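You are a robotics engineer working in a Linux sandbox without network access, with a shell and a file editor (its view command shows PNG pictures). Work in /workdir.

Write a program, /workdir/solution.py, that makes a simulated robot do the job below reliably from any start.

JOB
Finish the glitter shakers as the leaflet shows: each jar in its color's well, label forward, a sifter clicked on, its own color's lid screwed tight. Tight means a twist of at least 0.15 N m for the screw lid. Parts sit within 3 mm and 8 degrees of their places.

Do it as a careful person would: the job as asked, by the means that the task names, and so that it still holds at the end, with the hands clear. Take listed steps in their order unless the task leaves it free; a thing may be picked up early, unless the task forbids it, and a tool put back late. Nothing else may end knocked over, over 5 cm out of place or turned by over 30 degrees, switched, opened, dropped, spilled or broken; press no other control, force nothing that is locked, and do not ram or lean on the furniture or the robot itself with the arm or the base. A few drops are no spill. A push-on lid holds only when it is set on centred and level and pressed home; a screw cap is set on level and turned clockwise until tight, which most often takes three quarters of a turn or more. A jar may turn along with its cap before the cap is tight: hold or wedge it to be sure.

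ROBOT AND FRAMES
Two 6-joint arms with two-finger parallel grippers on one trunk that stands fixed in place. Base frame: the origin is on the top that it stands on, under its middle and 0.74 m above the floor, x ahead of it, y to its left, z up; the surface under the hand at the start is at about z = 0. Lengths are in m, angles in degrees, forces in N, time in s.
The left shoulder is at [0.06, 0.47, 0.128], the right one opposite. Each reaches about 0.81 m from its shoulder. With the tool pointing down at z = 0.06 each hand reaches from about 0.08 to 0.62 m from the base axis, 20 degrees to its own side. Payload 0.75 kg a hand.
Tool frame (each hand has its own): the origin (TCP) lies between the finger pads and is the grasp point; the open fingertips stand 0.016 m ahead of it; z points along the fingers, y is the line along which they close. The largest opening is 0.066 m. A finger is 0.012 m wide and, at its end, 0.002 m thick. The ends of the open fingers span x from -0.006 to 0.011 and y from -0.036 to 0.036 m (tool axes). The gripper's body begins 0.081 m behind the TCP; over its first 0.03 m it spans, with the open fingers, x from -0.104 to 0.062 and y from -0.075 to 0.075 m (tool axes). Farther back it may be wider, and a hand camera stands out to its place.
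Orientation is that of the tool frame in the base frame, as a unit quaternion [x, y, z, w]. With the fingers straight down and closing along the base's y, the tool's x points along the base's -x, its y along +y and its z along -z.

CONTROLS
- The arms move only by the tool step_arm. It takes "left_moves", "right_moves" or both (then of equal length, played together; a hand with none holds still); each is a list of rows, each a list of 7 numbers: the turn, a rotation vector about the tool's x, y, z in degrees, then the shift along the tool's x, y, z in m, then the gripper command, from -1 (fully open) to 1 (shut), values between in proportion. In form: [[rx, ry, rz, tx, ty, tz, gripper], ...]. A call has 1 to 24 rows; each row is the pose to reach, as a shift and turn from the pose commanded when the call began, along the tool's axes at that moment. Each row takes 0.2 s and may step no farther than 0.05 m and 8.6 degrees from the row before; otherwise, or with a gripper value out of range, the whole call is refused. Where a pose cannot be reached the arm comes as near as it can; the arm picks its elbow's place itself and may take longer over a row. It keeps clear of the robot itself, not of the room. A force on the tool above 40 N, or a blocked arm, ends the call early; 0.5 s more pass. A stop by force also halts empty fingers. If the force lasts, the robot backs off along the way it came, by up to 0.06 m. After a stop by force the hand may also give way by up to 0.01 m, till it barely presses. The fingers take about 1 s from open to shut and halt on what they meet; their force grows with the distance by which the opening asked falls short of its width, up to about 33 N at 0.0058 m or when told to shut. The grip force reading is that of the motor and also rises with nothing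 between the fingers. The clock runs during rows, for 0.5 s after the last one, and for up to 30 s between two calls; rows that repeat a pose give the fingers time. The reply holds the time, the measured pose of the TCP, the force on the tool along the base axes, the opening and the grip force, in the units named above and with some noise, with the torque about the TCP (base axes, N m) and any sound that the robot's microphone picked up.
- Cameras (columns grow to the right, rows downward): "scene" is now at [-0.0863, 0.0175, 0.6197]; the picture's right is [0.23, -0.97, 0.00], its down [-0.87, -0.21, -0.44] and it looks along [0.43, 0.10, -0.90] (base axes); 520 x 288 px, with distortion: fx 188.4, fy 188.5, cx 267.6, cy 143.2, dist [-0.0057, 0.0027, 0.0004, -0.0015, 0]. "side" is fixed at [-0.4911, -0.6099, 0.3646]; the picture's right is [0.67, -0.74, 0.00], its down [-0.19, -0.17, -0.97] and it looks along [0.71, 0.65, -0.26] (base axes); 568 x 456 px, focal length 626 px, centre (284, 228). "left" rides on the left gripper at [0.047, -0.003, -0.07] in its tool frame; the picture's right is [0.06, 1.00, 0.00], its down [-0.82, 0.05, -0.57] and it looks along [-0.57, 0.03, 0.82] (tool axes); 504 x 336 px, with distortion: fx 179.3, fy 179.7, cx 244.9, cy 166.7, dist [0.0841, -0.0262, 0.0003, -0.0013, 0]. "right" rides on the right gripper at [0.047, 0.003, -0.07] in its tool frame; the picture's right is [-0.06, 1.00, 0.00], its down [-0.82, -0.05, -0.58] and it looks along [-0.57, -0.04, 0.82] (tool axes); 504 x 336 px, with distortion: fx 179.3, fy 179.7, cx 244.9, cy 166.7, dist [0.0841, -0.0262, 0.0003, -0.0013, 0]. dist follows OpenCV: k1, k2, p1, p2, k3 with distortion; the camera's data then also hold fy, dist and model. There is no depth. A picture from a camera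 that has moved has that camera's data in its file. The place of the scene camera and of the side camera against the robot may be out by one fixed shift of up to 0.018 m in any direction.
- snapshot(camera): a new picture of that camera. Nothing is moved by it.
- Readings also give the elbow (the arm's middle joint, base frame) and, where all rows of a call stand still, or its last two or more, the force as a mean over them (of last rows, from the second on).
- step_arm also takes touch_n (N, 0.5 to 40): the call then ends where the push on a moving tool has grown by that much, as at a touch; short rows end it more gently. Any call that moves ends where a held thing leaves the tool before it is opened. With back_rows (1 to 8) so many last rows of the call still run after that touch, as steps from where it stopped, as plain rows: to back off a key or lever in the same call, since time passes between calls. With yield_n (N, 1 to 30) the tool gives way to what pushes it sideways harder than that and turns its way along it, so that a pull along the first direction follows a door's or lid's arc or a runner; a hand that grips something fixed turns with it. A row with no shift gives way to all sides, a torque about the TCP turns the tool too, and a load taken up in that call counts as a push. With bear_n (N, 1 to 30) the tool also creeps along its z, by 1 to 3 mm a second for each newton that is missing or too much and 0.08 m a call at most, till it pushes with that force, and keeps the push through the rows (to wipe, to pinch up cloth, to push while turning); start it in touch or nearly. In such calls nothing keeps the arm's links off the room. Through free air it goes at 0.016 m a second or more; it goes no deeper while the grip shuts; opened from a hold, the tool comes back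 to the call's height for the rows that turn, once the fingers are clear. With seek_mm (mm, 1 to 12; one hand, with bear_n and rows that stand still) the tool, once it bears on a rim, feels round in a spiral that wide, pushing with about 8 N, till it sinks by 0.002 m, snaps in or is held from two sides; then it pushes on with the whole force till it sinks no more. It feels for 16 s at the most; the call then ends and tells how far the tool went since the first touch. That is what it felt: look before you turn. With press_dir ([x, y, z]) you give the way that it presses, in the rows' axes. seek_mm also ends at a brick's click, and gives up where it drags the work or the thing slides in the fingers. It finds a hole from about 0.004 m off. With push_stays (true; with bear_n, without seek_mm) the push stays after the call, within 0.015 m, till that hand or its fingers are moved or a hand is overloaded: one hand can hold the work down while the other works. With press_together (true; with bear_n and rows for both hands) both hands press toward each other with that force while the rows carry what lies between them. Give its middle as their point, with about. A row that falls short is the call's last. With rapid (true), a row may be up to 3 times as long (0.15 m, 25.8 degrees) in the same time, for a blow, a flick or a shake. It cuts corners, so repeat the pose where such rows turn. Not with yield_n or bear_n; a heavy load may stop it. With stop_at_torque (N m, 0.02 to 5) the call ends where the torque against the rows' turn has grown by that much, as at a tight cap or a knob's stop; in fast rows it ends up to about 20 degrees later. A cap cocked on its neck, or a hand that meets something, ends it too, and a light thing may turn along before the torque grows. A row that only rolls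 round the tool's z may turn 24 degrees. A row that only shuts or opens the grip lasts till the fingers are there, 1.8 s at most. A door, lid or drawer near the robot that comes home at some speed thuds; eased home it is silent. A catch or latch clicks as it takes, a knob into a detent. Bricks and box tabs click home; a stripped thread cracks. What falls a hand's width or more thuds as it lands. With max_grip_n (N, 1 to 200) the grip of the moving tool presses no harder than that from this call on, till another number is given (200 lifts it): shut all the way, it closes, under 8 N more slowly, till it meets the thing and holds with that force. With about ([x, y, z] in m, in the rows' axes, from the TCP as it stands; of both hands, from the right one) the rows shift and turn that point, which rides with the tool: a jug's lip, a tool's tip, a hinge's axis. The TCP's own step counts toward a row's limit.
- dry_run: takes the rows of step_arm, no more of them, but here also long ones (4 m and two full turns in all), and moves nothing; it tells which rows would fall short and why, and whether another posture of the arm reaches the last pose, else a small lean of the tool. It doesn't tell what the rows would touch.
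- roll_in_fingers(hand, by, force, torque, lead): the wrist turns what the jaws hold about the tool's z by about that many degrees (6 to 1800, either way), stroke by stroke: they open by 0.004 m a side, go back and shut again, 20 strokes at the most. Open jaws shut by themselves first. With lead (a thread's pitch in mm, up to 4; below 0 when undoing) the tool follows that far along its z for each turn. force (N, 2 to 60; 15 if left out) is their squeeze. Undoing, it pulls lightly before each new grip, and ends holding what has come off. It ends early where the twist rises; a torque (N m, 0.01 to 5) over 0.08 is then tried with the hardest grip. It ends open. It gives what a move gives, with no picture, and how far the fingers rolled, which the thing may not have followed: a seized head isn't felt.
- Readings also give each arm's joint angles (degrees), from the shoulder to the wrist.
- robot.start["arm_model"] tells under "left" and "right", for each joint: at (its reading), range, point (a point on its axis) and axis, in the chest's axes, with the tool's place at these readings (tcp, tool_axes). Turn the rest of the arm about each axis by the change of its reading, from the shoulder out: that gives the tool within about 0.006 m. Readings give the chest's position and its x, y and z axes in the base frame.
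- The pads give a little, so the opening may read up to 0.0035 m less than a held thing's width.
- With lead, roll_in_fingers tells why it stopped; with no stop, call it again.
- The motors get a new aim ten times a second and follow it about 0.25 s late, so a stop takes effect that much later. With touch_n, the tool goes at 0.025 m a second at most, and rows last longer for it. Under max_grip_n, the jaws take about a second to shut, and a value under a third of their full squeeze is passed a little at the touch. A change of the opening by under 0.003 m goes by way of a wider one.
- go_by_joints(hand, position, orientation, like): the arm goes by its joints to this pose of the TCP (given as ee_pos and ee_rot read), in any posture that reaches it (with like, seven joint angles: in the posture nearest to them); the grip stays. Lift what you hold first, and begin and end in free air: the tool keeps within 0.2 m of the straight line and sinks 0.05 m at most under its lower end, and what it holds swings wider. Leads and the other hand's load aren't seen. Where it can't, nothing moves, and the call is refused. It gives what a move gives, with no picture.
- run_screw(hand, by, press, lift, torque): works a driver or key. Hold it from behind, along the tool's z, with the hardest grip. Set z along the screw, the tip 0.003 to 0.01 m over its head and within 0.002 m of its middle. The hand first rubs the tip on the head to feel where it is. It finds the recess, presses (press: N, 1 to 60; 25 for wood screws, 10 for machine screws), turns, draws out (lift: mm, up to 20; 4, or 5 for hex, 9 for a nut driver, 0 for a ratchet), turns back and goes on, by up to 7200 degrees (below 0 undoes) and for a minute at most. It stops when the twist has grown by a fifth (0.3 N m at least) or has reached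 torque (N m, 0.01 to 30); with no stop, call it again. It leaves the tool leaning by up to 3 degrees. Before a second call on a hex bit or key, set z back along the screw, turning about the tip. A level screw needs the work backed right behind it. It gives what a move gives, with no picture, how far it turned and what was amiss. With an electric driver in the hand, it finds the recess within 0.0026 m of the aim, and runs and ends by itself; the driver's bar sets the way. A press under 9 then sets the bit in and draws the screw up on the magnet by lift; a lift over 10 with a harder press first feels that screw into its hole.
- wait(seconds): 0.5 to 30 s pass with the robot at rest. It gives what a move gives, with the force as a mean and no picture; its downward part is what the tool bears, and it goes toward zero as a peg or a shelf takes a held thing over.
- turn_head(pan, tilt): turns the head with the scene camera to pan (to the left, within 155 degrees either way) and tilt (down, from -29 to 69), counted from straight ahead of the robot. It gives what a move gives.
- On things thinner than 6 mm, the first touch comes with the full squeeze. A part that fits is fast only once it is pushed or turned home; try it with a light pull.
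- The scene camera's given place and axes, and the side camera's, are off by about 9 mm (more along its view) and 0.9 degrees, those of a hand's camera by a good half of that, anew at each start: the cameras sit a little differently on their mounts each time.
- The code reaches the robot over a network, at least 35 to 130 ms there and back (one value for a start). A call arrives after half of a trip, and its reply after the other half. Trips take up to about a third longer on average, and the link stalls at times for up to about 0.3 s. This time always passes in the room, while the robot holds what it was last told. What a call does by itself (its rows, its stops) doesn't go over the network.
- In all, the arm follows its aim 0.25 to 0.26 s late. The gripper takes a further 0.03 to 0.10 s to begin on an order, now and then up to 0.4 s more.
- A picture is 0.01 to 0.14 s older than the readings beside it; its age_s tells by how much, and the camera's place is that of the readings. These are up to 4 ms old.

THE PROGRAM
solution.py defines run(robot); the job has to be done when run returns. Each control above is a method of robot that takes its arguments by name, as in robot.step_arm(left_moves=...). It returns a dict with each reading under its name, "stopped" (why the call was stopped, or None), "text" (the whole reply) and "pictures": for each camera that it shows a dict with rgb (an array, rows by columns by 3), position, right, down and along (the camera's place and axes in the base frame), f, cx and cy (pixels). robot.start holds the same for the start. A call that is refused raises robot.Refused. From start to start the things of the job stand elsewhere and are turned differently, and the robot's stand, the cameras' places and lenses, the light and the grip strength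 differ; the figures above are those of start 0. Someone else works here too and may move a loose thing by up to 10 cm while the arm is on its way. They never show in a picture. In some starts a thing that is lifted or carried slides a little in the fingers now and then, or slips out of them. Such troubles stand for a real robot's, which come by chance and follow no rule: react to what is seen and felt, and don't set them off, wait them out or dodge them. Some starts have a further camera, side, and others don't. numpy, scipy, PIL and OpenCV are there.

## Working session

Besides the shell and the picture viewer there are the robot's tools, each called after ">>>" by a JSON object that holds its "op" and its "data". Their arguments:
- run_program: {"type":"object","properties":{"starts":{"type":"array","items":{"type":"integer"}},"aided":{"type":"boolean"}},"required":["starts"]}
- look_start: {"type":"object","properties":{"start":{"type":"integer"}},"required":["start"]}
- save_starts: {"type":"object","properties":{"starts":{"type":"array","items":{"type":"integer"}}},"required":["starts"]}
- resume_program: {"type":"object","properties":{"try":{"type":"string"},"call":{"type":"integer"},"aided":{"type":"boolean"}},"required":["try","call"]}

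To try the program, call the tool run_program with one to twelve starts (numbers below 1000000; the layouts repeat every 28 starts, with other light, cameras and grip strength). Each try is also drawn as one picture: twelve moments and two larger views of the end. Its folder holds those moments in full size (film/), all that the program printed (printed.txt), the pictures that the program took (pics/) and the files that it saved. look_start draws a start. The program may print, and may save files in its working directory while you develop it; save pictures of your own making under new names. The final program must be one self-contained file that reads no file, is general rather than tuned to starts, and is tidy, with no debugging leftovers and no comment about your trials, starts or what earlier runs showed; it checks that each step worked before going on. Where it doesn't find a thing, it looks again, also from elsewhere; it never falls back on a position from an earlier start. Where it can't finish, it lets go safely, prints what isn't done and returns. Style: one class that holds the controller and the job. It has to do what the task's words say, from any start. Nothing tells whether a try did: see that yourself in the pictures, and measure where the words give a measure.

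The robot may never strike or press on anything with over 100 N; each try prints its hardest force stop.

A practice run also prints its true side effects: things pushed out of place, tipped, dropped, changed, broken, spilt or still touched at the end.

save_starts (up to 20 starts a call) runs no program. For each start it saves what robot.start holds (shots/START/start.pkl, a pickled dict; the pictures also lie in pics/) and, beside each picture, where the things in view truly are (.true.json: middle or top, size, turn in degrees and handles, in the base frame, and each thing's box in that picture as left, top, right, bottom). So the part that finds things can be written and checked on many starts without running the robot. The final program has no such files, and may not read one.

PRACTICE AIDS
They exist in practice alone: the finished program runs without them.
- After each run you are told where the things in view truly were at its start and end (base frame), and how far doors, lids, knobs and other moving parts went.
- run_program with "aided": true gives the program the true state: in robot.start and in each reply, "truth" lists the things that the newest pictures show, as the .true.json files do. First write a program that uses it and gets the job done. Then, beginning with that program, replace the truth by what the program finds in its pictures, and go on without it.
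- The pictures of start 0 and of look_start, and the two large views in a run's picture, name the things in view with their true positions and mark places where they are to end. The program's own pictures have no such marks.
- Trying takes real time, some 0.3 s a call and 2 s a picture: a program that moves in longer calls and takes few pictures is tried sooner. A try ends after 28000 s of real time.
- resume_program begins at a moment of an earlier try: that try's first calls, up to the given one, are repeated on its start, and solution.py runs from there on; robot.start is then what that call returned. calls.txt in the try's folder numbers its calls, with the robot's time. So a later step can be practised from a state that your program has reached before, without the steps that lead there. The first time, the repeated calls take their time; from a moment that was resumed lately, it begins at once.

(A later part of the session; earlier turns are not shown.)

```bash
cd /workdir && cat parts/p5_survey.py parts/p6_plan.py
```

```text
    # -- Finding the things --------------------------------------------------------------------

    def survey(self):
        """Look the table over, calibrate the robot on the furniture, and find the parts."""
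        for hand in HANDS:
            self.glide(hand, *station(hand, *PARKED, 0.25))
        views = [self.find_furniture()]
        for hand in HANDS:
            sweep = self.sweep(hand, 0.22)
            self.calibrate(hand, sweep)
            views += sweep
        self.aim_views(views)
        self.face_caddy(views)
        self.set_place(self.of_kind("leaflet")[0], *find_leaflet(views[0]))
        self.sight_all(views, self.things, 0.008)
        self.heaps = find_heaps(views[0], self.screens(views[0]) + [footprint(tray) for tray in self.of_kind("tray")])
        self.find_parts(views, TABLE, [UPRIGHT])

    def overview(self, pan=0, tilt=62):
        self.use(None)
        self.call("turn_head", pan=pan, tilt=tilt)
        return self.picture("scene")

    def sweep(self, hand, height):
        poses = [station(hand, *stop, height) for stop in SWEEP]
        return [self.view_from(hand, pose) for pose in poses if self.clearance(hand, *pose, OPEN) > 0.01]

    def view_from(self, hand, pose):
        self.travel(hand, *pose)
        return self.picture(hand)

    def find_furniture(self):
        """Find the caddy, the trays and the leaflet with the head's camera; gives the view that shows them."""
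        for pan, tilt in ((0, 62), (15, 55), (-15, 55), (0, 48)):
            view, self.things = self.overview(pan, tilt), []
            for kind, half in (("caddy", CADDY[:2]), ("tray", TRAYS[0]), ("tray", TRAYS[1])):
                place, yaw, merit = find_level(view, Record(kind=kind, half=half), np.arange(-180, 0, 3) * DEG,
                                               TABLE.mean(0), (TABLE[1] - TABLE[0]) / 2, map(footprint, self.things))
                if merit > 0.4:
                    self.add_thing(kind, place, yaw, half=half)
            if len(self.things) == 3:
                break
        if not self.of_kind("caddy"):
            raise Trouble("the caddy is nowhere to be seen")
        self.caddy = self.of_kind("caddy")[0]
        self.sight_all([view], self.things)
        self.add_thing("leaflet", *find_leaflet(view))
        return view

    def best_views(self, views, things):
        pairs = [(view, thing) for view in views for thing in things]
        return sorted(pairs, key=lambda pair: -self.visible_outline(*pair)[1] * sharpness(pair[0], pair[1].place))

    def fit_afar(self, view, thing, reach, turns):
        """As fit, for the caddy or a tray that may lie far from where it is expected."""
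        found = Record(**vars(thing))
        found.place, found.yaw, _ = find_level(view, thing, thing.yaw + turns * DEG, thing.place[:2], reach)
        edges, share = self.visible_outline(view, found, [thing, *self.of_kind(*KINDS)])
        if share < 0.3:
            return None
        fit = fit_outline(view, edges, found.place, axes_of(found), [0.01] * 3 + [3 * DEG] * 3, (8, 6, 4, 3, 2, 1.5, 1.5))
        return fit if fit.share > 0.7 else None

    def calibrate(self, hand, views):
        """Find an arm's errors from how the furniture and its own fingers lie in its views."""
        found = 0
        for view, thing in self.best_views(views, self.of_kind("caddy", "tray"))[:10]:
            self.aim_views([view])
            fit = self.fit_afar(view, thing, 0.03 if found else 0.07, np.arange(-12, 13, 2))
            if fit:
                self.keep_sighting(view, thing.mark, fit)
                self.adjust(4)
                found += 1
        self.aim_views(views)
        self.sight_fingers(hand, views)
        self.adjust()

    def side_tint(self, view, thing, axes, middle, half_width, half_height):
        """How much a view counts for a patch that faces along -y of these axes, and the patch's tint."""
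        x, z = np.meshgrid(np.linspace(-half_width, half_width, 11), np.linspace(-half_height, half_height, 7))
        points = thing.place + (middle + np.stack([x, 0 * x, z], -1).reshape(-1, 3)) @ axes.T
        ray, pixels = points.mean(0) - view.place, project(view, points)
        facing = ray @ axes[:, 1] / norm(ray)
        seen = in_picture(view, pixels) & (facing > 0.17)
        if seen.mean() > 0.7:
            seen &= ~hidden(view.place, points, self.screens(view, [thing]))
        if seen.mean() < 0.7:
            return 0, np.zeros(2)
        size = norm(ray) / view.focal[0] / np.sqrt(facing)
        return np.clip((0.0042 - size) / 0.0015, 0, 1), np.median(tint(sample(view.smooth, pixels[seen])), 0)

    def face_caddy(self, views):
        """Turn the caddy's frame so that its -y side is the one with stickers, which are bluer than wood."""
        evidence = 0
        for view in views:
            for sign, axes in ((1, axes_of(self.caddy)), (-1, turn(2, self.caddy.yaw + np.pi))):
                for index in (1, 2, 3):
                    middle = well_offset(index) + [0, -CADDY[1], CADDY[2] / 2]
                    weight, colour = self.side_tint(view, self.caddy, axes, middle, 0.012, 0.006)
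                    evidence += sign * weight * (0.25 - (colour - view.cast) @ [1, -1])
        if evidence < -0.3:
            self.set_place(self.caddy, self.caddy.place, self.caddy.yaw + np.pi)

    def read_label(self, view, jar):
        """Add what a view says on which side of a jar bears the label."""
        way = np.array(LABEL_TINT[jar.colour])
        for side in range(4):
            axes = turn(2, jar.yaw + side * np.pi / 2)
            upper, label = self.side_tint(view, jar, axes, [0, -JAR_HALF, 0.05], 0.011, 0.007)
            lower, plain = self.side_tint(view, jar, axes, [0, -JAR_HALF, 0.0175], 0.011, 0.0065)
            jar.label[side] += min(upper, lower) * np.clip((label - plain) @ way / (way @ way) - 0.45, -0.45, 0.45)

    def label_turn(self, jar):
        """How far round from a jar's -y side its label is, or None while that is in doubt."""
        second, best = np.sort(jar.label)[-2:]
        return jar.label.argmax() * np.pi / 2 if best - second > 0.35 and best > -0.2 else None

    def examine(self, views, part, but=()):
        """Move a part to where it fits the views best nearby, and note how well it fits and is seen."""
        weights = [sharpness(view, middle_of(part)) for view in views]
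        views = [(view, weight) for view, weight in zip(views, weights) if weight > 0.3 * np.sort(weights)[-4:].mean()]
        coarse = np.arange(-10, 11, 10) if part.tip == ON_SIDE else np.arange(-45, 45, 9) if part.kind == "jar" else [0]
        for step, turns in ((0.002, coarse), (0.0007, [-4, 0, 4] if len(coarse) > 1 else [0])):
            shifts, fits = step * level_grid([-2, -2], [3, 3], 1).reshape(-1, 3), []
            for yaw in part.yaw + np.array(turns) * DEG:
                trial = resting(part.kind, part.tip, self.floor_under(middle_of(part)), yaw)
                total, weights = np.zeros(len(shifts)), 0
                for view, weight in views:
                    edges, share = self.visible_outline(view, trial, but)
                    if share > 0.35:
                        total += weight * share * agreement(view, edges, trial.place + shifts, axes_of(trial), 0)
                        weights += weight * share
                fits.append((total.max() / (weights + 0.15), weights, trial.place + shifts[total.argmax()], yaw))
            merit, part.seen, part.place, part.yaw = max(fits, key=lambda fit: fit[0])
        part.merit = merit / LEAST_MERIT[part.kind]
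        return part

    def colour_costs(self, views, part):
        """How far a part's tint is from that of each colour."""
        middle = part.place + UP * HEIGHT[part.kind] if part.tip == UPRIGHT else middle_of(part)
        points = middle + level_grid([-0.009] * 2, [0.01] * 2, 0.003).reshape(-1, 3)
        total, weights = np.zeros(2), 1e-6
        for view in views:
            pixels = project(view, points)
            if in_picture(view, pixels).all() and not hidden(view.place, points, self.screens(view, [part])).any():
                colours = sample(view.smooth, pixels)
                weight = sharpness(view, middle) * (0.1 if np.median(colours.max(1)) > 250 else 1)
                total, weights = total + weight * (np.median(tint(colours), 0) - view.cast), weights + weight
        return norm(total / weights - [TINT[colour] for colour in COLOURS]) ** 2

    def room_for(self, part):
        solids = self.obstacles(self.of_kind("tray"))
        return distance_to(solids, middle_of(part)) > (0.003 if part.tip == ON_SIDE else 0.012)

    def find_parts(self, views, region, tips):
        """Add the missing parts that these views show in a region of the table."""
        grid, screens = level_grid(*region, 0.002), self.obstacles(self.of_kind("tray"))
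        missing = {kind: 4 - len(self.of_kind(kind)) for kind in KINDS}
        trials = [resting(kind, tip, spot, yaw) for kind in KINDS for tip in tips if missing[kind]
                  for spot, yaw in likely_places(views, grid, kind, tip, screens, 2 * missing[kind] + 3)]
        trials = [self.examine(views, trial) for trial in trials if self.room_for(trial)]
        found = []
        for trial in sorted(trials, key=lambda trial: -trial.merit):
            if trial.merit > 1 and len(self.of_kind(trial.kind)) < 4 and self.room_for(trial):
                found.append(self.add_thing(trial.kind, trial.place, trial.yaw, trial.tip))
        self.sight_all(views, found)
        for kind in ("jar", "lid"):
            parts = [part for part in found if part.kind == kind]
            free = [k for k, colour in enumerate(COLOURS) if all(part.colour != colour for part in self.of_kind(kind))]
            costs = np.array([self.colour_costs(views, part)[free] for part in parts]).reshape(len(parts), len(free))
            for row, column in zip(*linear_sum_assignment(costs)):
                parts[row].colour = COLOURS[free[column]]
        for jar in self.of_kind("jar"):
            if jar.tip == UPRIGHT and any(jar is part for part in found):
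                for view in views:
                    self.read_label(view, jar)

    # -- Planning ------------------------------------------------------------------------------

    def within_reach(self, hand, places, axes):
        joints = self.joints_for(hand, places, axes)
        return ((joints > JOINT_LOW) & (joints < JOINT_HIGH)).all(-1)

    def clearance(self, hand, places, axes, gap, but=(), load=None):
        """The room left round the hand, its forearm and a load (kind, hold) at each pose; -1 if out of reach."""
        balls = hand_balls(gap)
        if load:
            carried, (place, frame) = part_balls(load[0]), load[1]
            balls = np.vstack([balls, np.c_[carried[:, :3] @ frame.T + place, carried[:, 3]]])
        points = places[..., None, :] + balls[:, :3] @ transposed(axes)
        room = (distance_to(near(self.obstacles(but), points, 0.07), points) - balls[:, 3]).min(-1)
        bulk = balls[:, 2] < -0.04
        room = np.minimum(room, (points[..., bulk, 2] - balls[bulk, 3]).min(-1))
        joints = self.true_arm(hand, self.joints_for(hand, places, axes))[2]
        forearm = np.stack([joints[..., 2, :] * share + joints[..., 4, :] * (1 - share) for share in (0.2, 0.4, 0.6)], -2)
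        room = np.minimum(room, distance_to(robot_solids()[:2], forearm).min(-1) - 0.04)
        return np.where(self.within_reach(hand, places, axes), np.minimum(room, 0.025), -1)

    def column(self, hand, places, axes, rises, gap, but, load=None):
        """The least room on the way straight up from each of these poses."""
        ways = places[..., None, :] + np.array(rises)[:, None] * UP
        return self.clearance(hand, ways, np.repeat(axes[..., None, :, :], len(rises), -3), gap, but, load).min(-1)

    def comfort(self, hand, places, axes):
        """A small bonus for poses with the wrist near its middle and the arm neither folded nor stretched."""
        joints = self.joints_for(hand, places, axes)
        radius = norm((places - SHOULDER[hand])[..., :2])
        return (-0.001 * ((joints[..., [3, 5]] / np.pi) ** 2) @ [8, 1]
                - 0.02 * np.maximum(np.abs(radius - 0.36) - 0.14, 0))

    def raised(self, hand, place, axes, height, radius=1.0):
        """That pose, at least that high, and drawn in to a radius round the shoulder and into reach."""
        out = (place - SHOULDER[hand]) * [1, 1, 0]
        radii = np.maximum(min(norm(out), radius), 0.2 if height > place[2] + 0.08 else 0) - np.arange(70) * 0.004
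        places = SHOULDER[hand] * [1, 1, 0] + out / norm(out) * radii[:, None] + UP * max(place[2], height)
        return places[np.argmax(self.within_reach(hand, places, axes))], axes

    def find_way(self, hand, start, goal):
        """Of a few ways over the things, the lowest that leaves room; by how much it falls short; its least room."""
        arm, best = self.arms[hand], None
        for radius in (1.0, 0.42, 0.3):
            for height in (0, 0.07, 0.1, 0.13, 0.16, 0.2, 0.24, 0.3):
                stops = [start, self.raised(hand, *start, height), self.raised(hand, *start, height, radius),
                         self.raised(hand, *goal, height, radius), self.raised(hand, *goal, height), goal]
                legs = [route(a, b, SHOULDER[hand], 0.012) for a, b in zip(stops, stops[1:])]
                places, axes = (np.vstack([start[k][None]] + [leg[k] for leg in legs]) for k in (0, 1))
                room = self.clearance(hand, places, axes, self.gap(hand), load=arm.load and (arm.load.kind, arm.hold))
                if arm.load:
                    middles = places + apply(axes, arm.hold[0] + arm.hold[1][:, 2] * HEIGHT[arm.load.kind] / 2)
                    room = np.minimum(room, middles[:, 2] - max(HEIGHT[arm.load.kind], WIDTH[arm.load.kind]) / 2 + 0.01)
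                swept = np.cumsum(np.r_[0, norm(np.diff(places[:, :2], axis=0)) + 0.05 * norm(np.diff(axes[..., 0], axis=0))])
                needed = np.minimum(room[0] + 0.25 * swept, room[-1] + 0.25 * (swept[-1] - swept))
                lack = (np.minimum(needed - 0.002, 0.022) - room).max()
                if best is None or lack < best[1]:
                    best = stops, lack, room.min()
                if lack <= 0:
                    return best
        return best

    def travel(self, hand, place, axes):
        """Take the tool to a pose by a way that keeps it and its load clear of everything."""
        self.use(hand)
        stops, lack, room = self.find_way(hand, self.pose(hand), (place, axes))
        if lack > 0.003 and room < 0.004:
            raise Trouble(f"the {hand} hand finds no clear way")
        places, frames = [], []
        for a, b in zip(stops, stops[1:]):
            if norm(a[0] - b[0]) + norm(a[1] - b[1]).max() > 1e-4:
                leg = route(a, b, SHOULDER[hand], 0.035)
                places += [*leg[0], b[0]]
                frames += [*leg[1], b[1]]
        if places:
            self.drive(hand, np.array(places[:-1]), np.array(frames[:-1]))

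    def use(self, hand):
        """Make a hand, or none, the working one; the other swings out to its own side."""
        if self.working not in (None, hand):
            self.travel(self.working, *station(self.working, *PARKED, 0.25))
        self.working = hand

    def grip_pose(self, grip, part):
        return tool_for(grip.hold, part.place, upright(part.yaw + grip.turn, part.tip))

    def grip_room(self, hand, part, places, axes, gap):
        """The room that the fingers have on their way down to a part and while they shut."""
        return np.minimum(self.column(hand, places, axes, [0, 0.01, 0.025, HOVER[part.kind]], gap, [part]),
                          self.clearance(hand, places, axes, WIDTH[part.kind], [part]))

    def grips(self, hand, part, pitches):
        """The ways in which a hand can take a part, best first. Pitches count from the part's own axis."""
        count = 1 if part.tip == ON_SIDE else 4 if part.kind == "jar" else 24
        turns, found = np.arange(count) * 2 * np.pi / count, []
        for pitch, facing, height in product(pitches, (0, np.pi) if count == 1 else (0,), GRIP_HEIGHTS[part.kind]):
            level = height + 0.005 * abs(np.sin(pitch * DEG))
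            hold = hold_for(part.kind, downward(facing, pitch * DEG), level if abs(pitch) < 90 else HEIGHT[part.kind] - level)
            places, axes = tool_for(hold, part.place, upright(part.yaw + turns, part.tip))
            if not self.within_reach(hand, places, axes).any():
                continue
            merit = self.comfort(hand, places, axes) - 0.0001 * abs(pitch) - 1.2 * (height - GRIP_HEIGHTS[part.kind][0])
            for closing, spoilt in part.spoilt:
                merit -= 0.008 * (axes[:, :, 1] @ closing) ** 8 * (1 if spoilt == height else 0.3)
            for spare in (0.018, 0.008):
                room = self.grip_room(hand, part, places, axes, WIDTH[part.kind] + spare)
                found += [Record(hand=hand, hold=hold, height=height, turn=turns[k], gap=WIDTH[part.kind] + spare,
                                 merit=merit[k] + min(room[k], 0.008) + 0.3 * spare) for k in np.flatnonzero(room > 0.0005)]
        return sorted(found, key=lambda grip: -grip.merit)

    def fitting(self, hand, part, hold, index, yaws):
        """The best of these yaws for a part so held to be put home at that well, and its merit (below 0 if none)."""
        places, axes = tool_for(hold, self.seat_of(part.kind, index), upright(yaws))
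        stack = [part] + [thing for thing in self.things if thing.seat == index]
        room = self.column(hand, places, axes, [0, 0.02, 0.05], WIDTH[part.kind] + 0.009, stack)
        if part.kind != "jar":
            room = np.minimum(room, self.clearance(hand, places + PEEK @ transposed(axes), axes, WIDTH[part.kind], stack))
        merit = np.where(room > 0.001, 0.01 + np.minimum(room, 0.012) + self.comfort(hand, places, axes), -1)
        return yaws[merit.argmax()], merit.max()

    def home_yaws(self, part, turn=0.0):
        """The yaws at which a part, its frame turned by that much, may be put home."""
        if part.kind != "jar":
            return np.arange(24) * np.pi / 12
        return np.array([self.caddy.yaw - (self.label_turn(part) or 0) + turn])

    def direct_grip(self, part, index):
        """The best grip with which one hand can both take a part and put it home, if there is one."""
        best = None
        for hand in HANDS:
            for grip in self.grips(hand, part, [0])[:8 if part.kind == "jar" else 1]:
                merit = self.fitting(hand, part, grip.hold, index, self.home_yaws(part, grip.turn))[1]
                grip.merit += merit
                if merit > 0 and (best is None or grip.merit > best.merit):
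                    best = grip
        return best

    def stopover(self, hand, part, hold, index):
        """The part as it could be stood on a free spot: a quarter turn more upright, or in reach of its well."""
        tip = max(part.tip - 1, UPRIGHT)
        plain = hold_for(part.kind, downward(0), GRIP_HEIGHTS[part.kind][0])
        yaws = self.caddy.yaw + np.arange(24) * np.pi / 12
        takers = [taker for taker in HANDS if self.fitting(taker, part, plain, index, yaws[::6])[1] > 0]
        spots = level_grid([0.06, -0.45], [0.5, 0.45], 0.015).reshape(-1, 3)
        free = distance_to(self.obstacles([part]) + [footprint(tray) for tray in self.of_kind("tray")], spots + UP * 0.005)
        strain = {name: np.maximum(np.abs(norm((spots - SHOULDER[name])[:, :2]) - 0.37) - 0.12, 0) for name in HANDS}
        merit = np.minimum(free, 0.07) - 0.05 * norm(spots - part.place) - 0.5 * strain[hand]
        if part.tip == UPRIGHT and takers:
            merit -= 0.5 * np.min([strain[taker] for taker in takers], axis=0)
        for spot in spots[np.argsort(-np.where(free > 0.035, merit, -9))[:60]]:
            frames = upright(yaws, tip)
            feet = spot + UP * (WIDTH if tip == ON_SIDE else HEIGHT)[part.kind] / 2 - frames[..., 2] * HEIGHT[part.kind] / 2
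            places, axes = tool_for(hold, feet, frames)
            room = self.column(hand, places, axes, [0, 0.02, 0.05], WIDTH[part.kind] + 0.012, [part], (part.kind, hold))
            best = np.argmax(np.minimum(room, 0.015) + self.comfort(hand, places, axes))
            stood = Record(**{**vars(part), "place": feet[best], "yaw": yaws[best], "tip": tip, "spoilt": []})
            if room[best] > 0.003 and (part.tip != UPRIGHT or self.onward_grip(part, stood, index)):
                return stood
        return None

    def onward_grip(self, part, stood, index):
        """A direct grip for a part once it stands elsewhere."""
        things, self.things = self.things, [stood if thing is part else thing for thing in self.things]
        grip, self.things = self.direct_grip(stood, index), things
        return grip

    def stopover_grip(self, part, index):
        """The best grip with which a part can be taken to a stopover, if there is one."""
        grips = [grip for hand in HANDS for grip in self.grips(hand, part, PITCHES[part.tip])[:4]]
        grips.sort(key=lambda grip: -grip.merit)
        return next((grip for grip in grips if self.stopover(grip.hand, part, grip.hold, index)), None)
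```

```bash
cd /workdir && cat parts/p7_look.py parts/p8_steps.py parts/p9_job.py
```

```text
    # -- Looking closely, and looking again ----------------------------------------------------

    def locate(self, view, thing, reach):
        """Fix anew where a thing is, from a close view; False if that doesn't show it within reach."""
        fit = self.fit(view, thing, reach)
        if not fit or fit.share < 0.6:
            return False
        doubt = 0.0015 + norm((fit.place - thing.place)[:2])
        self.keep_sighting(view, thing.mark, fit)
        self.adjust()
        self.loosen(thing, doubt)
        self.keep_sighting(view, thing.mark, fit)
        self.adjust()
        self.aim_views([view])
        return True

    def see_load(self, view):
        """Measure how the carried part lies in the fingers: it may slide and pitch between them."""
        arm, (place, axes) = self.arms[view.name], view.tool
        local = Record(**{**vars(view), "place": (view.place - place) @ axes, "axes": axes.T @ view.axes})
        shape, (foot, frame) = Record(kind=arm.load.kind, tip=ON_SIDE), arm.hold
        pinch = np.array(GRIP_POINT[shape.kind])
        slides = np.array([[x, 0, z] for x in np.arange(-8, 9) for z in np.arange(-4, 13)]) / 1000
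        starts = []
        for pitch in np.arange(-18, 19, 3):
            lean = turn(1, pitch * DEG)
            feet, leaning = pinch + lean @ (foot - pinch) + slides, lean @ frame
            merit = agreement(local, outline(shape, (local.place - feet.mean(0)) @ leaning), feet, leaning, 1.0)
            merit -= 0.003 * abs(pitch) + 8 * norm(slides)
            starts.append((merit.max(), feet[merit.argmax()], leaning))
        _, foot, frame = max(starts, key=lambda start: start[0])
        edges = outline(shape, (local.place - foot) @ frame)
        edges = edges[in_picture(local, drawn(local, edges, foot, frame)[1])]
        if len(edges) > 14:
            fit = fit_outline(local, edges, foot, frame, [0.002, 0.0004, 0.002, 0.3 * DEG, 1.5 * DEG, 0.3 * DEG])
            if fit.share > 0.5:
                arm.hold = fit.place, fit.axes

    def look_for_label(self, jar):
        """Look at a jar's sides until it is clear which one bears the label."""
        jar.inspected = True
        yaws = jar.yaw + np.pi / 2 + np.tile(np.arange(12) * np.pi / 6, 2)
        places = jar.place + UP * 0.135 - heading(yaws) * np.repeat([0.1, 0.05], 12)[:, None]
        poses = [(hand, place, axes) for hand in HANDS for place, axes in zip(places, downward(yaws))
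                 if self.clearance(hand, place, axes, self.gap(hand)) > 0.015]
        outward = heading(jar.yaw + np.arange(-1, 3) * np.pi / 2)
        patches = jar.place + outward * JAR_HALF + UP * np.array([0.0175, 0.05])[:, None, None]

        def gain(pose):
            eye = self.camera_on(*pose)[0]
            facing = ((eye - patches[1]) * outward).sum(1) / norm(eye - patches[1])
            seen = ~hidden(eye, patches, self.obstacles([jar, *self.of_kind("tray")])).any(0)
            doubtful = jar.label > jar.label.max() - 0.36
            return np.clip(facing - 0.2, 0, 0.2) @ (seen & doubtful) - 0.05 * norm(pose[1] - self.pose(pose[0])[0])

        for _ in range(4):
            poses.sort(key=gain)
            if self.label_turn(jar) is not None or not poses or gain(poses[-1]) < 0:
                break
            hand, *pose = poses.pop()
            view = self.view_from(hand, pose)
            if not self.locate(view, jar, 0.012):
                raise Trouble(f"the {jar.colour} jar isn't where it was", jar.place)
            self.read_label(view, jar)

    def look_round(self, spot):
        """Look at the table round a spot from several sides and bring the model up to date."""
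        hand = min(HANDS, key=lambda hand: (not self.arms[hand].load, norm(spot - SHOULDER[hand])))
        arm, out = self.arms[hand], spot - SHOULDER[hand]
        inward, radius = -SIDE[hand] * bearing(out) / DEG, norm(out[:2])
        poses = [station(hand, inward + aside, np.clip(radius + farther, 0.2, 0.44), wrist, 0.19)
                 for aside, farther, wrist in ((0, 0.05, 160), (-8, 0, 90), (0, -0.05, 0), (8, 0, -90))]
        views = [self.view_from(hand, pose) for pose in poses
                 if self.clearance(hand, *pose, OPEN, load=arm.load and (arm.load.kind, arm.hold)) > 0.01]
        self.take_stock(views, np.clip(spot[:2] + np.array([[-0.2], [0.2]]), *TABLE))

    def search(self):
        """Look the whole table over again, from another height each time."""
        self.searches += 1
        views = [self.overview()]
        for hand in HANDS:
            views += self.sweep(hand, (0.22, 0.18, 0.15)[self.searches % 3])
        self.take_stock(views, TABLE)

    def take_stock(self, views, region):
        """Check the model against new views: what has moved is found again, what has gone is forgotten."""
        if not views:
            return
        for thing in self.of_kind("caddy", "tray"):
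            self.check_furniture([view for view, _ in self.best_views(views, [thing])[:2]], thing)
        for part in self.loose_parts():
            trial = self.examine(views, Record(**vars(part)), [part])
            if trial.seen > 0.5 and trial.merit < 0.9:
                self.forget(part)
            elif trial.merit > 1:
                self.set_place(part, trial.place, part.yaw + wrap(trial.yaw - part.yaw, np.pi / 2), part.tip, 0.005)
        self.sight_all(views, self.loose_parts())
        self.find_parts(views, region, [UPRIGHT, ON_SIDE])

    def check_furniture(self, views, thing):
        """Find the caddy or a tray again; what sits in the caddy goes with it."""
        views = [view for view in views if self.visible_outline(view, thing)[1] > 0.15]
        if not any(self.locate(view, thing, 0.01) for view in views):
            for fit in filter(None, (self.fit_afar(view, thing, 0.12, np.arange(-40, 41, 2)) for view in views)):
                self.set_place(thing, fit.place * [1, 1, 0], bearing(fit.axes[:, 0]), doubt=0.005)
        if thing is self.caddy:
            for part in [part for kind in KINDS for part in self.of_kind(kind) if part.seat is not None]:
                self.set_place(part, self.seat_of(part.kind, part.seat), self.home_yaws(part)[0], doubt=0.002)

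    # -- Handling the parts --------------------------------------------------------------------

    def lower(self, hand, place, axes, heights):
        """Bring the tool down to these heights over a pose until it is held up; gives its height then."""
        for height in heights:
            self.reach(hand, place + UP * height, axes, free=False)
            left = self.pose(hand)[0][2] - place[2]
            if left > height + 0.004:
                break
        return left

    def shut_on(self, hand, kind):
        """Shut the fingers; True if they then hold something of that kind's width."""
        self.relax(hand)
        self.set_gap(hand, 0)
        return -0.003 < self.gap(hand) - GRIPPED[kind] < 0.0015

    def take(self, part, grip):
        """Pick a part up, unless a close look shows that this grip no longer suits."""
        hand, arm, hover = grip.hand, self.arms[grip.hand], HOVER[part.kind]
        self.set_gap(hand, grip.gap)
        place, axes = self.grip_pose(grip, part)
        view = self.view_from(hand, (place + UP * hover, axes))
        if not self.locate(view, part, 0.016):
            raise Trouble(f"the {part.kind} isn't where it was", part.place)
        for thing in self.of_kind("tray") + self.loose_parts():
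            if thing is not part and distance_to(solids_of(thing), middle_of(part)) < 0.04:
                self.locate(view, thing, 0.005)
        place, axes = self.grip_pose(grip, part)
        if self.grip_room(hand, part, place, axes, grip.gap) < 0:
            return
        self.settle(hand, place + UP * hover * 0.8, axes, within=0.001)
        part.spoilt.append((axes[:, 1], grip.height))
        if self.lower(hand, place, axes, [hover * 0.35, 0.001]) > 0.0045:
            raise Trouble(f"the fingers met something on their way down to the {part.kind}", part.place)
        self.settle(hand, place, axes, within=0.0005)
        here, frame = self.pose(hand)
        if not self.shut_on(hand, part.kind):
            self.set_gap(hand, grip.gap)
            raise Trouble(f"the fingers didn't get a good hold of the {part.kind}", part.place)
        arm.load, arm.hold = part, ((part.place - here) @ frame * [1, 0, 1], grip.hold[1])
        part.label, part.spoilt = np.roll(part.label, -round(grip.turn / (np.pi / 2))), []
        self.rise(hand, 0.015)

    def release(self, hand, place, yaw, tip=UPRIGHT, seat=None):
        arm, part = self.arms[hand], self.arms[hand].load
        self.relax(hand)
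        arm.load, part.seat, part.inspected = None, seat, False
        self.set_place(part, place, yaw, tip, 0.003)
        self.set_gap(hand, WIDTH[part.kind] + 0.009)

    def stand(self, hand, stood):
        """Set the carried part down as planned."""
        arm = self.arms[hand]
        self.see_load(self.view_from(hand, tool_for(arm.hold, stood.place + UP * 0.025, axes_of(stood))))
        if self.lower(hand, *tool_for(arm.hold, stood.place, axes_of(stood)), [0.01, -0.002]) > 0.005:
            raise Trouble(f"something is in the way of the {stood.kind}", stood.place)
        self.release(hand, stood.place, stood.yaw, stood.tip)
        self.rise(hand, HOVER[stood.kind])

    def insert(self, hand, index, yaw):
        """Lower the carried jar into its well. If it stands on the rim, it is lifted and tried a little aside."""
        arm, jar = self.arms[hand], self.arms[hand].load
        for aside in RETRIES:
            view = self.view_from(hand, tool_for(arm.hold, self.seat_of("jar", index) + UP * 0.043, upright(yaw)))
            self.see_load(view)
            if not self.locate(view, self.caddy, 0.006):
                raise Trouble("the caddy isn't where it was", self.caddy.place)
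            seat, yaw = self.seat_of("jar", index), self.home_yaws(jar)[0]
            place, axes = tool_for(arm.hold, seat, upright(yaw))
            place += axes @ aside
            self.settle(hand, place + UP * 0.034, axes, arm.hold[0])
            if self.lower(hand, place, axes, [0.021, 0.008, -0.002]) < 0.004:
                self.release(hand, seat, yaw, seat=index)
                jar.home = True
                return self.rise(hand, HOVER["jar"])
        raise Trouble(f"the {jar.colour} jar won't go into its well", self.caddy.place)

    def line_up(self, hand, index, yaw, aside):
        """Bring the carried cap just over what it goes on, by sight; gives the tool's pose where they meet."""
        arm = self.arms[hand]
        under = self.seated(KINDS[KINDS.index(arm.load.kind) - 1], index)
        place, axes = tool_for(arm.hold, self.seat_of(arm.load.kind, index), upright(yaw))
        view = self.view_from(hand, (place + axes @ PEEK, axes))
        self.see_load(view)
        if not self.locate(view, under, 0.016):
            raise Trouble(f"the {COLOURS[index]} jar isn't where it was", under.place)
        place, axes = tool_for(arm.hold, under.place + UP * HEIGHT[under.kind], upright(yaw))
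        place += axes @ aside
        self.glide(hand, place + UP * 0.016, axes, 0.015)
        self.settle(hand, place + UP * 0.005, axes, arm.hold[0])
        return place, axes

    def click_on(self, hand, index, yaw):
        """Press the carried sifter onto a jar until it snaps."""
        sifter = self.arms[hand].load
        for aside in RETRIES:
            place, axes = self.line_up(hand, index, yaw, aside)
            self.sounds = ""
            for depth in np.arange(0.003, 0.025, 0.003):
                snapped = "snap" in self.sounds
                left = self.lower(hand, place, axes, [-depth])
                if snapped or left + depth > 0.012:
                    break
            if "snap" in self.sounds:
                self.release(hand, self.seat_of("sifter", index), yaw, seat=index)
                sifter.home = True
                return self.rise(hand, HOVER["sifter"])
        raise Trouble(f"the sifter won't click onto the {COLOURS[index]} jar", self.caddy.place)

    def set_on(self, hand, index, yaw):
        """Set the carried lid on its jar's neck."""
        for aside in RETRIES:
            place, axes = self.line_up(hand, index, yaw, aside)
            if self.lower(hand, place, axes, [-0.005, -0.011, -0.017]) < -0.011:
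                return self.release(hand, self.load_pose(hand)[0], yaw, seat=index)
        raise Trouble(f"the {COLOURS[index]} lid won't go onto its jar", self.caddy.place)

    def roll(self, hand, angle, pace, sink=0.0, **stop):
        """Roll the wrist alone, in steps of about that pace, while the tool sinks by that much."""
        arm = self.arms[hand]
        share = np.linspace(0, 1, int(abs(angle) / pace) + 2)[1:]
        rows = np.outer(share, [0, 0, angle / DEG, 0, 0, sink, 0]) + np.eye(7)[6] * arm.grip
        place, axes = forward(arm.aim)[:2]
        aim = inverse(place + axes[:, 2] * sink, axes @ turn(2, angle))
        arm.way[5] = np.sign(angle)
        return self.command(hand, aim, "step_arm", **{hand + "_moves": rows.tolist()}, **stop)

    def wrist_range(self, hand, lid):
        """How far the wrist can roll back and on from where it is, with the fingers round a lid."""
        place, axes = self.pose(hand)
        now = self.read_joints(hand)[5]
        stack = [thing for thing in self.things if thing.seat == lid.seat]
        ends = []
        for end in (JOINT_LOW[5] + 3 * DEG, JOINT_HIGH[5] - 3 * DEG):
            angles = np.linspace(0, end - now, 30)
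            room = self.clearance(hand, np.tile(place, (30, 1)), axes @ turn(2, angles), WIDTH["lid"] + 0.009, stack)
            ends.append(angles[max(np.argmax(np.r_[room < min(0.005, room[0]), True]) - 1, 0)])
        return ends

    def screw(self, hand, lid):
        """Screw a lid down, stroke by stroke, with the open fingers round it. The square well holds the jar."""
        for _ in range(8):
            back, on = self.wrist_range(hand, lid)
            self.roll(hand, back, 23 * DEG)
            yaw = yaw_of(self.pose(hand)[1])
            place, axes = lid.place + UP * (TIP + GRIP_HEIGHTS["lid"][0]), downward(yaw)
            self.settle(hand, place, axes)
            if not self.shut_on(hand, "lid"):
                raise Trouble(f"the fingers didn't get a good hold of the {lid.colour} lid", lid.place)
            start = self.pose(hand)[0]
            self.reach(hand, start - UP * 0.003, axes, free=False)
            parts = int((on - back) / (92 * DEG)) + 1
            for _ in range(parts):
                angle = (on - back) / parts
                stopped = self.roll(hand, angle, 4 * DEG, 0.003 * angle / (2 * np.pi), stop_at_torque=0.25)["stopped"]
                if stopped:
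                    break
            self.relax(hand)
            self.set_place(lid, lid.place + UP * (self.pose(hand)[0] - start)[2], lid.yaw, doubt=0.002)
            self.set_gap(hand, WIDTH["lid"] + 0.009)
            if stopped:
                lid.home = True
                return self.rise(hand, HOVER["lid"])
        raise Trouble(f"the {lid.colour} lid doesn't get tight", lid.place)

    # -- The job -------------------------------------------------------------------------------

    def is_home(self, kind, index):
        return any(part.seat == index and part.home for part in self.of_kind(kind))

    def open_tasks(self):
        """The first kind of part that is still to be put home somewhere, and at which wells."""
        for stage, kind in enumerate(KINDS):
            wells = [index for index in range(4) if not self.is_home(kind, index) and self.tries[kind, index] < 20
                     and (stage == 0 or self.is_home(KINDS[stage - 1], index))]
            if wells:
                return kind, wells
        return None

    def fetch(self, kind, wells):
        """Get a part for one of these wells into a hand; the least troublesome goes first."""
        choices = [(part, index) for index in wells for part in self.loose_parts()
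                   if part.kind == kind and part.colour in (None, COLOURS[index])]
        if not choices:
            self.tries.update({(kind, index): 7 for index in wells})
            return self.search()
        fewest = min(len(part.spoilt) + self.tries[kind, index] // 6 for part, index in choices)
        choices = [(part, index) for part, index in choices if len(part.spoilt) + self.tries[kind, index] // 6 == fewest]
        for part, _ in choices:
            if kind == "jar" and part.tip == UPRIGHT and self.label_turn(part) is None and not part.inspected:
                return self.look_for_label(part)
        direct = [(self.direct_grip(part, index), part, index) for part, index in choices if self.is_ready(part)]
        best = max((choice for choice in direct if choice[0]), default=None,
                   key=lambda choice: choice[0].merit + 0.01 * (choice[0].hand == self.working))
        others = ((self.stopover_grip(part, index), part, index) for part, index in choices)
        grip, part, self.errand = best or next((choice for choice in others if choice[0]), (None, *choices[0]))
        self.tries[kind, self.errand] += 1 if grip else 6
        if not grip:
            raise Trouble(f"no hand can get at the {kind}", part.place)
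        self.take(part, grip)

    def is_ready(self, part):
        return part.tip == UPRIGHT and (part.kind != "jar" or self.label_turn(part) is not None)

    def deliver(self, hand, index):
        """Put the carried part home if the hand can; else set it down for a better grip."""
        part, hold = self.arms[hand].load, self.arms[hand].hold
        self.tries[part.kind, index] += 1
        yaw, merit = self.fitting(hand, part, hold, index, self.home_yaws(part))
        if merit < 0 or not self.is_ready(part) or hold[1][2, 2] > -np.cos(8 * DEG) or self.tries[part.kind, index] % 5 == 0:
            self.put_down(hand, index)
        elif part.kind == "jar":
            self.insert(hand, index, yaw)
        elif part.kind == "sifter":
            self.click_on(hand, index, yaw)
        else:
            self.set_on(hand, index, yaw)
            self.screw(hand, part)

    def put_down(self, hand, index):
        arm = self.arms[hand]
        stood = self.stopover(hand, arm.load, arm.hold, index)
        if not stood:
            raise Trouble(f"there is no room to set the {arm.load.kind} down", self.caddy.place)
        self.stand(hand, stood)

    def recover(self, trouble):
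        """Get the working hand clear of what it was at, and see how things stand now."""
        hand = self.working
        if hand is None:
            return
        arm, spot = self.arms[hand], self.pose(hand)[0] if trouble.spot is None else trouble.spot
        self.call("wait", seconds=1)
        if arm.load and self.gap(hand) < GRIPPED[arm.load.kind] / 2:
            self.forget(arm.load)
            arm.load = None
        if not arm.load:
            self.relax(hand)
            self.set_gap(hand, max(self.gap(hand), 0.052))
        self.rise(hand, np.clip(0.13 - self.pose(hand)[0][2], 0.02, 0.06))
        if not arm.load:
            self.set_gap(hand, OPEN)
        self.look_round(spot)

    def work(self):
        self.survey()
        trouble = None
        for _ in range(120):
            try:
                if trouble:
                    trouble, last = None, trouble
                    self.recover(last)
                if self.working and self.arms[self.working].load:
                    self.deliver(self.working, self.errand)
                elif self.open_tasks():
                    self.fetch(*self.open_tasks())
                else:
                    break
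            except Trouble as new:
                print(f"Trying again, as {new}.")
                trouble = new

    def finish(self):
        """Leave the hands empty and clear of the work, and tell what isn't done."""
        try:
            if self.working and self.arms[self.working].load:
                self.put_down(self.working, self.errand)
            self.use(None)
        except Trouble as trouble:
            print(f"A hand isn't clear, as {trouble}.")
        undone = [f"the {COLOURS[index]} jar's {kind}" if kind != "jar" else f"the {COLOURS[index]} jar"
                  for kind in KINDS for index in range(4) if not self.is_home(kind, index)]
        print("Not in place: " + ", ".join(undone) + "." if undone else "All four shakers are finished.")


def run(robot):
    job = ShakerJob(robot)
    try:
        job.work()
    except Trouble as trouble:
        print(f"Giving up, as {trouble}.")
    job.finish()
```

```bash
cd /workdir && cat dev/trace.py dev/replay.py dev/pics.py dev/tl.py dev/build.py dev/slides.py; ls dev runs/010_start57 | head -80
```

```text
def nm(t): return t.kind[:3] + (t.colour or '')[:2] + ('' if not getattr(t, 'tip', 0) else '@%d' % t.tip)
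class Traced(ShakerJob):
    def say(s, *a): print('#%d %.0fs' % (len(s.robot.log), s.state['time']), *a, flush=True)
    def survey(s):
        super().survey(); s.say('survey', [a.fingers_known for a in s.arms.values()], ' '.join('%s(%.0f,%.0f)' % (nm(t), *(t.place[:2] * 1e3)) for t in s.things), 'heaps', len(s.heaps))
    def fit(s, view, thing, reach):
        s.lastfit = super().fit(view, thing, reach); return s.lastfit
    def locate(s, view, thing, reach):
        p = thing.place.copy(); ok = super().locate(view, thing, reach); f = s.lastfit
        s.say('  locate', nm(thing), ok, f and '%.2f' % f.share, (thing.place - p) * 1e3, 'z %.1f' % (thing.place[2] * 1e3)); return ok
    def see_load(s, view):
        arm = s.arms[view.name]; h = arm.hold; super().see_load(view); k = arm.hold; pinch = (GRIP_POINT[arm.load.kind] - h[0]) @ h[1]
        s.say('  load', 'UNSEEN' if k is h else '', 'foot', (k[0] - h[0]) * 1e3, 'pinch', (k[0] + k[1] @ pinch - GRIP_POINT[arm.load.kind]) * 1e3, 'turn', rotation_vector(k[1] @ h[1].T) / DEG)
    def take(s, part, grip):
        s.say('TAKE', nm(part), grip.hand, 'for', s.errand, 'gap %.0f h %.1f pitch %.0f' % (grip.gap * 1e3, grip.height * 1e3, np.arccos(-np.clip(grip.hold[1][2, 2], -1, 1)) / DEG), part.place * 1e3); return super().take(part, grip)
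    def shut_on(s, hand, kind):
        ok = super().shut_on(hand, kind); s.say('  shut', ok, '%.1f' % (s.gap(hand) * 1e3), 'gf %.0f' % s.state[hand + '_grip_force'], s.arms[hand].hold and ''); return ok
    def lower(s, hand, place, axes, heights):
        r = super().lower(hand, place, axes, heights); s.say('  lower', np.array(heights) * 1e3, 'off', (s.pose(hand)[0] - place) @ axes * [1e3, 1e3, -1e3], 'Fz %.1f' % s.state[hand + '_wrist_force'][2], 'snap' * ('heard' in s.state['text'])); return r
    def roll(s, hand, angle, pace, *a, **k):
        j = s.read_joints(hand)[5]; r = super().roll(hand, angle, pace, *a, **k)
        s.say('  roll %.0f got %.1f' % (angle / DEG, (s.read_joints(hand)[5] - j) / DEG), 'z %.1f' % (s.pose(hand)[0][2] * 1e3), 'T', np.array(r[hand + '_torque']), 'F', np.array(r[hand + '_wrist_force']), 'gap %.1f' % (s.gap(hand) * 1e3), [l for l in r['text'].split('\n') if 'heard' in l]); return r
    def stand(s, hand, stood): s.say('STAND', nm(stood), stood.place * 1e3); return super().stand(hand, stood)
    def deliver(s, hand, index): s.say('DELIVER', index); return super().deliver(hand, index)
    def look_for_label(s, jar):
        s.say('LABEL', nm(jar), jar.label); super().look_for_label(jar); s.say('  label', jar.label)
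    def forget(s, part): s.say('  forget', nm(part)); super().forget(part)
    def take_stock(s, views, region):
        super().take_stock(views, region); s.say('  stock', len(views), ' '.join('%s(%.0f,%.0f)' % (nm(t), *(t.place[:2] * 1e3)) for t in s.loose_parts()))
    def recover(s, trouble):
        s.say('TROUBLE', trouble); s.notes.append('#%d %s' % (len(s.robot.log), trouble)); super().recover(trouble)
    def fetch(s, *a):
        pickle.dump({k: v for k, v in vars(s).items() if k not in ('robot', 'state')}, open('state%04d.pkl' % len(s.robot.log), 'wb'))
        return super().fetch(*a)
def main(J):
    J.work(); J.finish()
def run(robot):
    import sys
    so = sys.stdout; sys.stdout = open('out.txt', 'w')
    r = Rec(robot); J = Traced(r); J.notes = []
    try: main(J)
    except Exception: traceback.print_exc(file=so, limit=-2); traceback.print_exc(file=sys.stdout)
    sys.stdout.close(); sys.stdout = so
    print(sum(t.home for t in J.things), 'home;', '; '.join(J.notes)[:400])
    r.save(errors=J.errors)
"""Offline robot that replays a run's log; pictures come from its folder."""
import pickle,glob,json,sys
import numpy as np
from PIL import Image
def load_pic(f):
    d=json.load(open(f[:-4]+'.json')); d['rgb']=np.array(Image.open(f).convert('RGB')); return d
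class Refused(Exception): pass
class Replay:
    Refused=Refused
    def __init__(s,run):
        run=glob.glob(f'/workdir/runs/{run}')[0]; s.run=run
        s.L=pickle.load(open(f'{run}/log.pkl','rb')); s.log=s.L['log']; s.n=0
        fs=[f for f in sorted(glob.glob(f'{run}/pics/*.png'),key=lambda f:int(f.split('/')[-1].split('_')[0])) if '/000_' not in f]
        s.files=dict(zip([n for n,l in enumerate(s.log) if l[0]=='snapshot'],fs))
        s.start=dict(s.L['start']); s.start['pictures']={h:load_pic(f'{run}/pics/000_{h}.png') for h in('left','right','scene')}
    def reply(s,n):
        name,k,r=s.log[n]; r=dict(r)
        if name=='snapshot': r['pictures']={k['camera']:load_pic(s.files[n])}
        return r
    def snapshot(s,camera): return s.reply(s.n)
    def views(s,J,upto=10**9,first=0):
        out=[]
        for n,(name,k,r) in enumerate(s.log[:upto]):
            if isinstance(r,str): continue
            if 'left_ee_pos' in r: J.state=r
            if name=='snapshot' and n>=first: s.n=n; v=J.picture(k['camera']); v.n=n+1; out.append(v)
        return out
    def truth(s):
        T={}
        lay=int(s.run.split('start')[-1])%28
        srcs=[json.load(open(f)) for f in glob.glob(f'/workdir/shots/{lay}/pics/*.true.json')]
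        srcs=[j['things'] if isinstance(j,dict) else j for j in srcs]+[r.get('truth') or [] for _,_,r in s.log[:58] if not isinstance(r,str)]
        for j in srcs:
            for t in j:
                if 'size' in t and not any(k[0]==t['name'] and np.linalg.norm(np.array(k[1])-t['centre'])<.01 for k in T): T[(t['name'],tuple(t['centre']))]=t
        return list(T.values())
import sys,pickle,glob
sys.path.insert(0,'/workdir/dev')
from mont import *
from PIL import Image
def picmap(run):
    L=pickle.load(open(f'/workdir/runs/{run}/log.pkl','rb'))['log']
    fs=[f for f in sorted(glob.glob(f'/workdir/runs/{run}/pics/*.png'),key=lambda f:int(f.split('/')[-1].split('_')[0])) if '/000_' not in f]
    return dict(zip([n for n,l in enumerate(L,1) if l[0]=='snapshot'],fs))
if __name__=='__main__':
    ims=[];lab=[]
    for a in sys.argv[1:]:
        if '_' in a: run=a; M=picmap(run); continue
        n=max([k for k in M if k<=int(a)] or [min(M)]); ims.append(np.array(Image.open(M[n]).convert('RGB'))); lab.append('%s #%d'%(run,n))
    mont(ims,'/workdir/tmp/a.png',3,labels=lab)
"""Timeline of true moves of a named thing in an aided run."""
import sys,pickle,numpy as np
L=pickle.load(open(f'/workdir/runs/{sys.argv[1]}/log.pkl','rb'))['log']; last=None; out=[]
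for n,(name,k,r) in enumerate(L,1):
    if isinstance(r,str): continue
    for t in r.get('truth') or []:
        if t['name']==(sys.argv[2] if len(sys.argv)>2 else 'shaker caddy'):
            s=(round(t['centre'][0]*1e3),round(t['centre'][1]*1e3),round(t['yaw']))
            if s!=last: out.append('#%d%s'%(n,s)); last=s
print(' '.join(out).replace(', ',','))
import sys,glob
src=''.join(open(f).read() for f in sorted(glob.glob('/workdir/parts/p*.py')))
open('/workdir/dev/lib.py','w').write(src)
if len(sys.argv)>1:
    i=src.find('\ndef run(robot)')
    if i>0: src=src[:i]
    src+=open('/workdir/dev/rec.py').read()+''.join(open(f).read() for f in sys.argv[1:])
open('/workdir/solution.py','w').write(src)
compile(src,'solution.py','exec')
"""True pose of held parts against the tool, through aided runs."""
import sys,glob,pickle,numpy as np
from scipy.spatial.transform import Rotation
for run in [r for a in sys.argv[1:] for r in sorted(glob.glob(f'/workdir/runs/{a}*'))]:
    try: L=pickle.load(open(run+'/log.pkl','rb'))['log']
    except Exception: continue
    seg={'left':[],'right':[]}; carries=0
    for n,(name,k,r) in enumerate(L,1):
        if isinstance(r,str) or 'left_ee_pos' not in r: continue
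        for h in seg:
            p=np.array(r[h+'_ee_pos']); A=Rotation.from_quat(r[h+'_ee_rot']).as_matrix()
            T=sorted([t for t in r.get('truth') or [] if t['name'] in('sifter','screw lid','glitter jar') and abs(t['size'][0]-r[h+'_finger_gap'])<.004 and np.linalg.norm(t['centre']-p)<.03],key=lambda t:np.linalg.norm(t['centre']-p))
            slip=r.get('stopped') and 'left the tool' in r['stopped'] and h+' hand' in r['stopped']
            if slip: print(run[-12:],'SLIP #%d'%n,name,'tcp',np.round(p,3),'prev',seg[h][-1:] and seg[h][-1][0],[(t['name'],t['centre'],t['tilt']) for t in L[min(n+1,len(L)-1)][2].get('truth',[]) if 'tilt' in t and np.linalg.norm((t['centre']-p)[:2])<.12 and t['size'][0]<.05])
            if r[h+'_grip_force']>12 and T: seg[h].append((n,T[0]['name'][:6],np.round((T[0]['centre']-p)@A*1e3).astype(int).tolist(),T[0]['tilt'],round(np.degrees(np.arccos(min(-A[2,2],1))))))
            elif seg[h]:
                s=seg[h]; seg[h]=[]; carries+=1; d=np.array([x[2] for x in s[:4]]); tl=np.array([x[3] for x in s[:3]])
                if np.ptp(d[:,2])>1 or np.ptp(tl)>2: print(run[-12:],s[0][1],[(x[0],*x[2:]) for x in s[:5]])
    print(run[-12:],'carries',carries)
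dev:
aid.py
aims.py
ba.py
ba2.py
ba3.py
base.py
build.py
calview.py
exp1.py
exp2.py
exp3.py
exp4.py
kin.py
lib.py
mont.py
offsurvey.py
pics.py
plantest.py
plot.py
rec.py
replay.py
slides.py
tl.py
trace.py
truepose.py
vis.py

runs/010_start57:
calls.txt
film
film.png
log.pkl
out.txt
pics
printed.txt
solution.py
state0057.pkl
state0061.pkl
state0063.pkl
state0065.pkl
state0089.pkl
state0112.pkl
state0138.pkl
state0141.pkl
state0168.pkl
state0193.pkl
state0254.pkl
state0279.pkl
state0338.pkl
state0425.pkl
state0451.pkl
state0477.pkl
state0496.pkl
state0523.pkl
state0542.pkl
state0576.pkl
state0641.pkl
state0657.pkl
state0699.pkl
state0733.pkl
state0771.pkl
state0794.pkl
state0835.pkl
state0880.pkl
state0902.pkl
state0945.pkl
state0970.pkl
state1031.pkl
state1103.pkl
state1122.pkl
state1156.pkl
state1177.pkl
state1216.pkl
state1235.pkl
state1283.pkl
state1306.pkl
state1341.pkl
```

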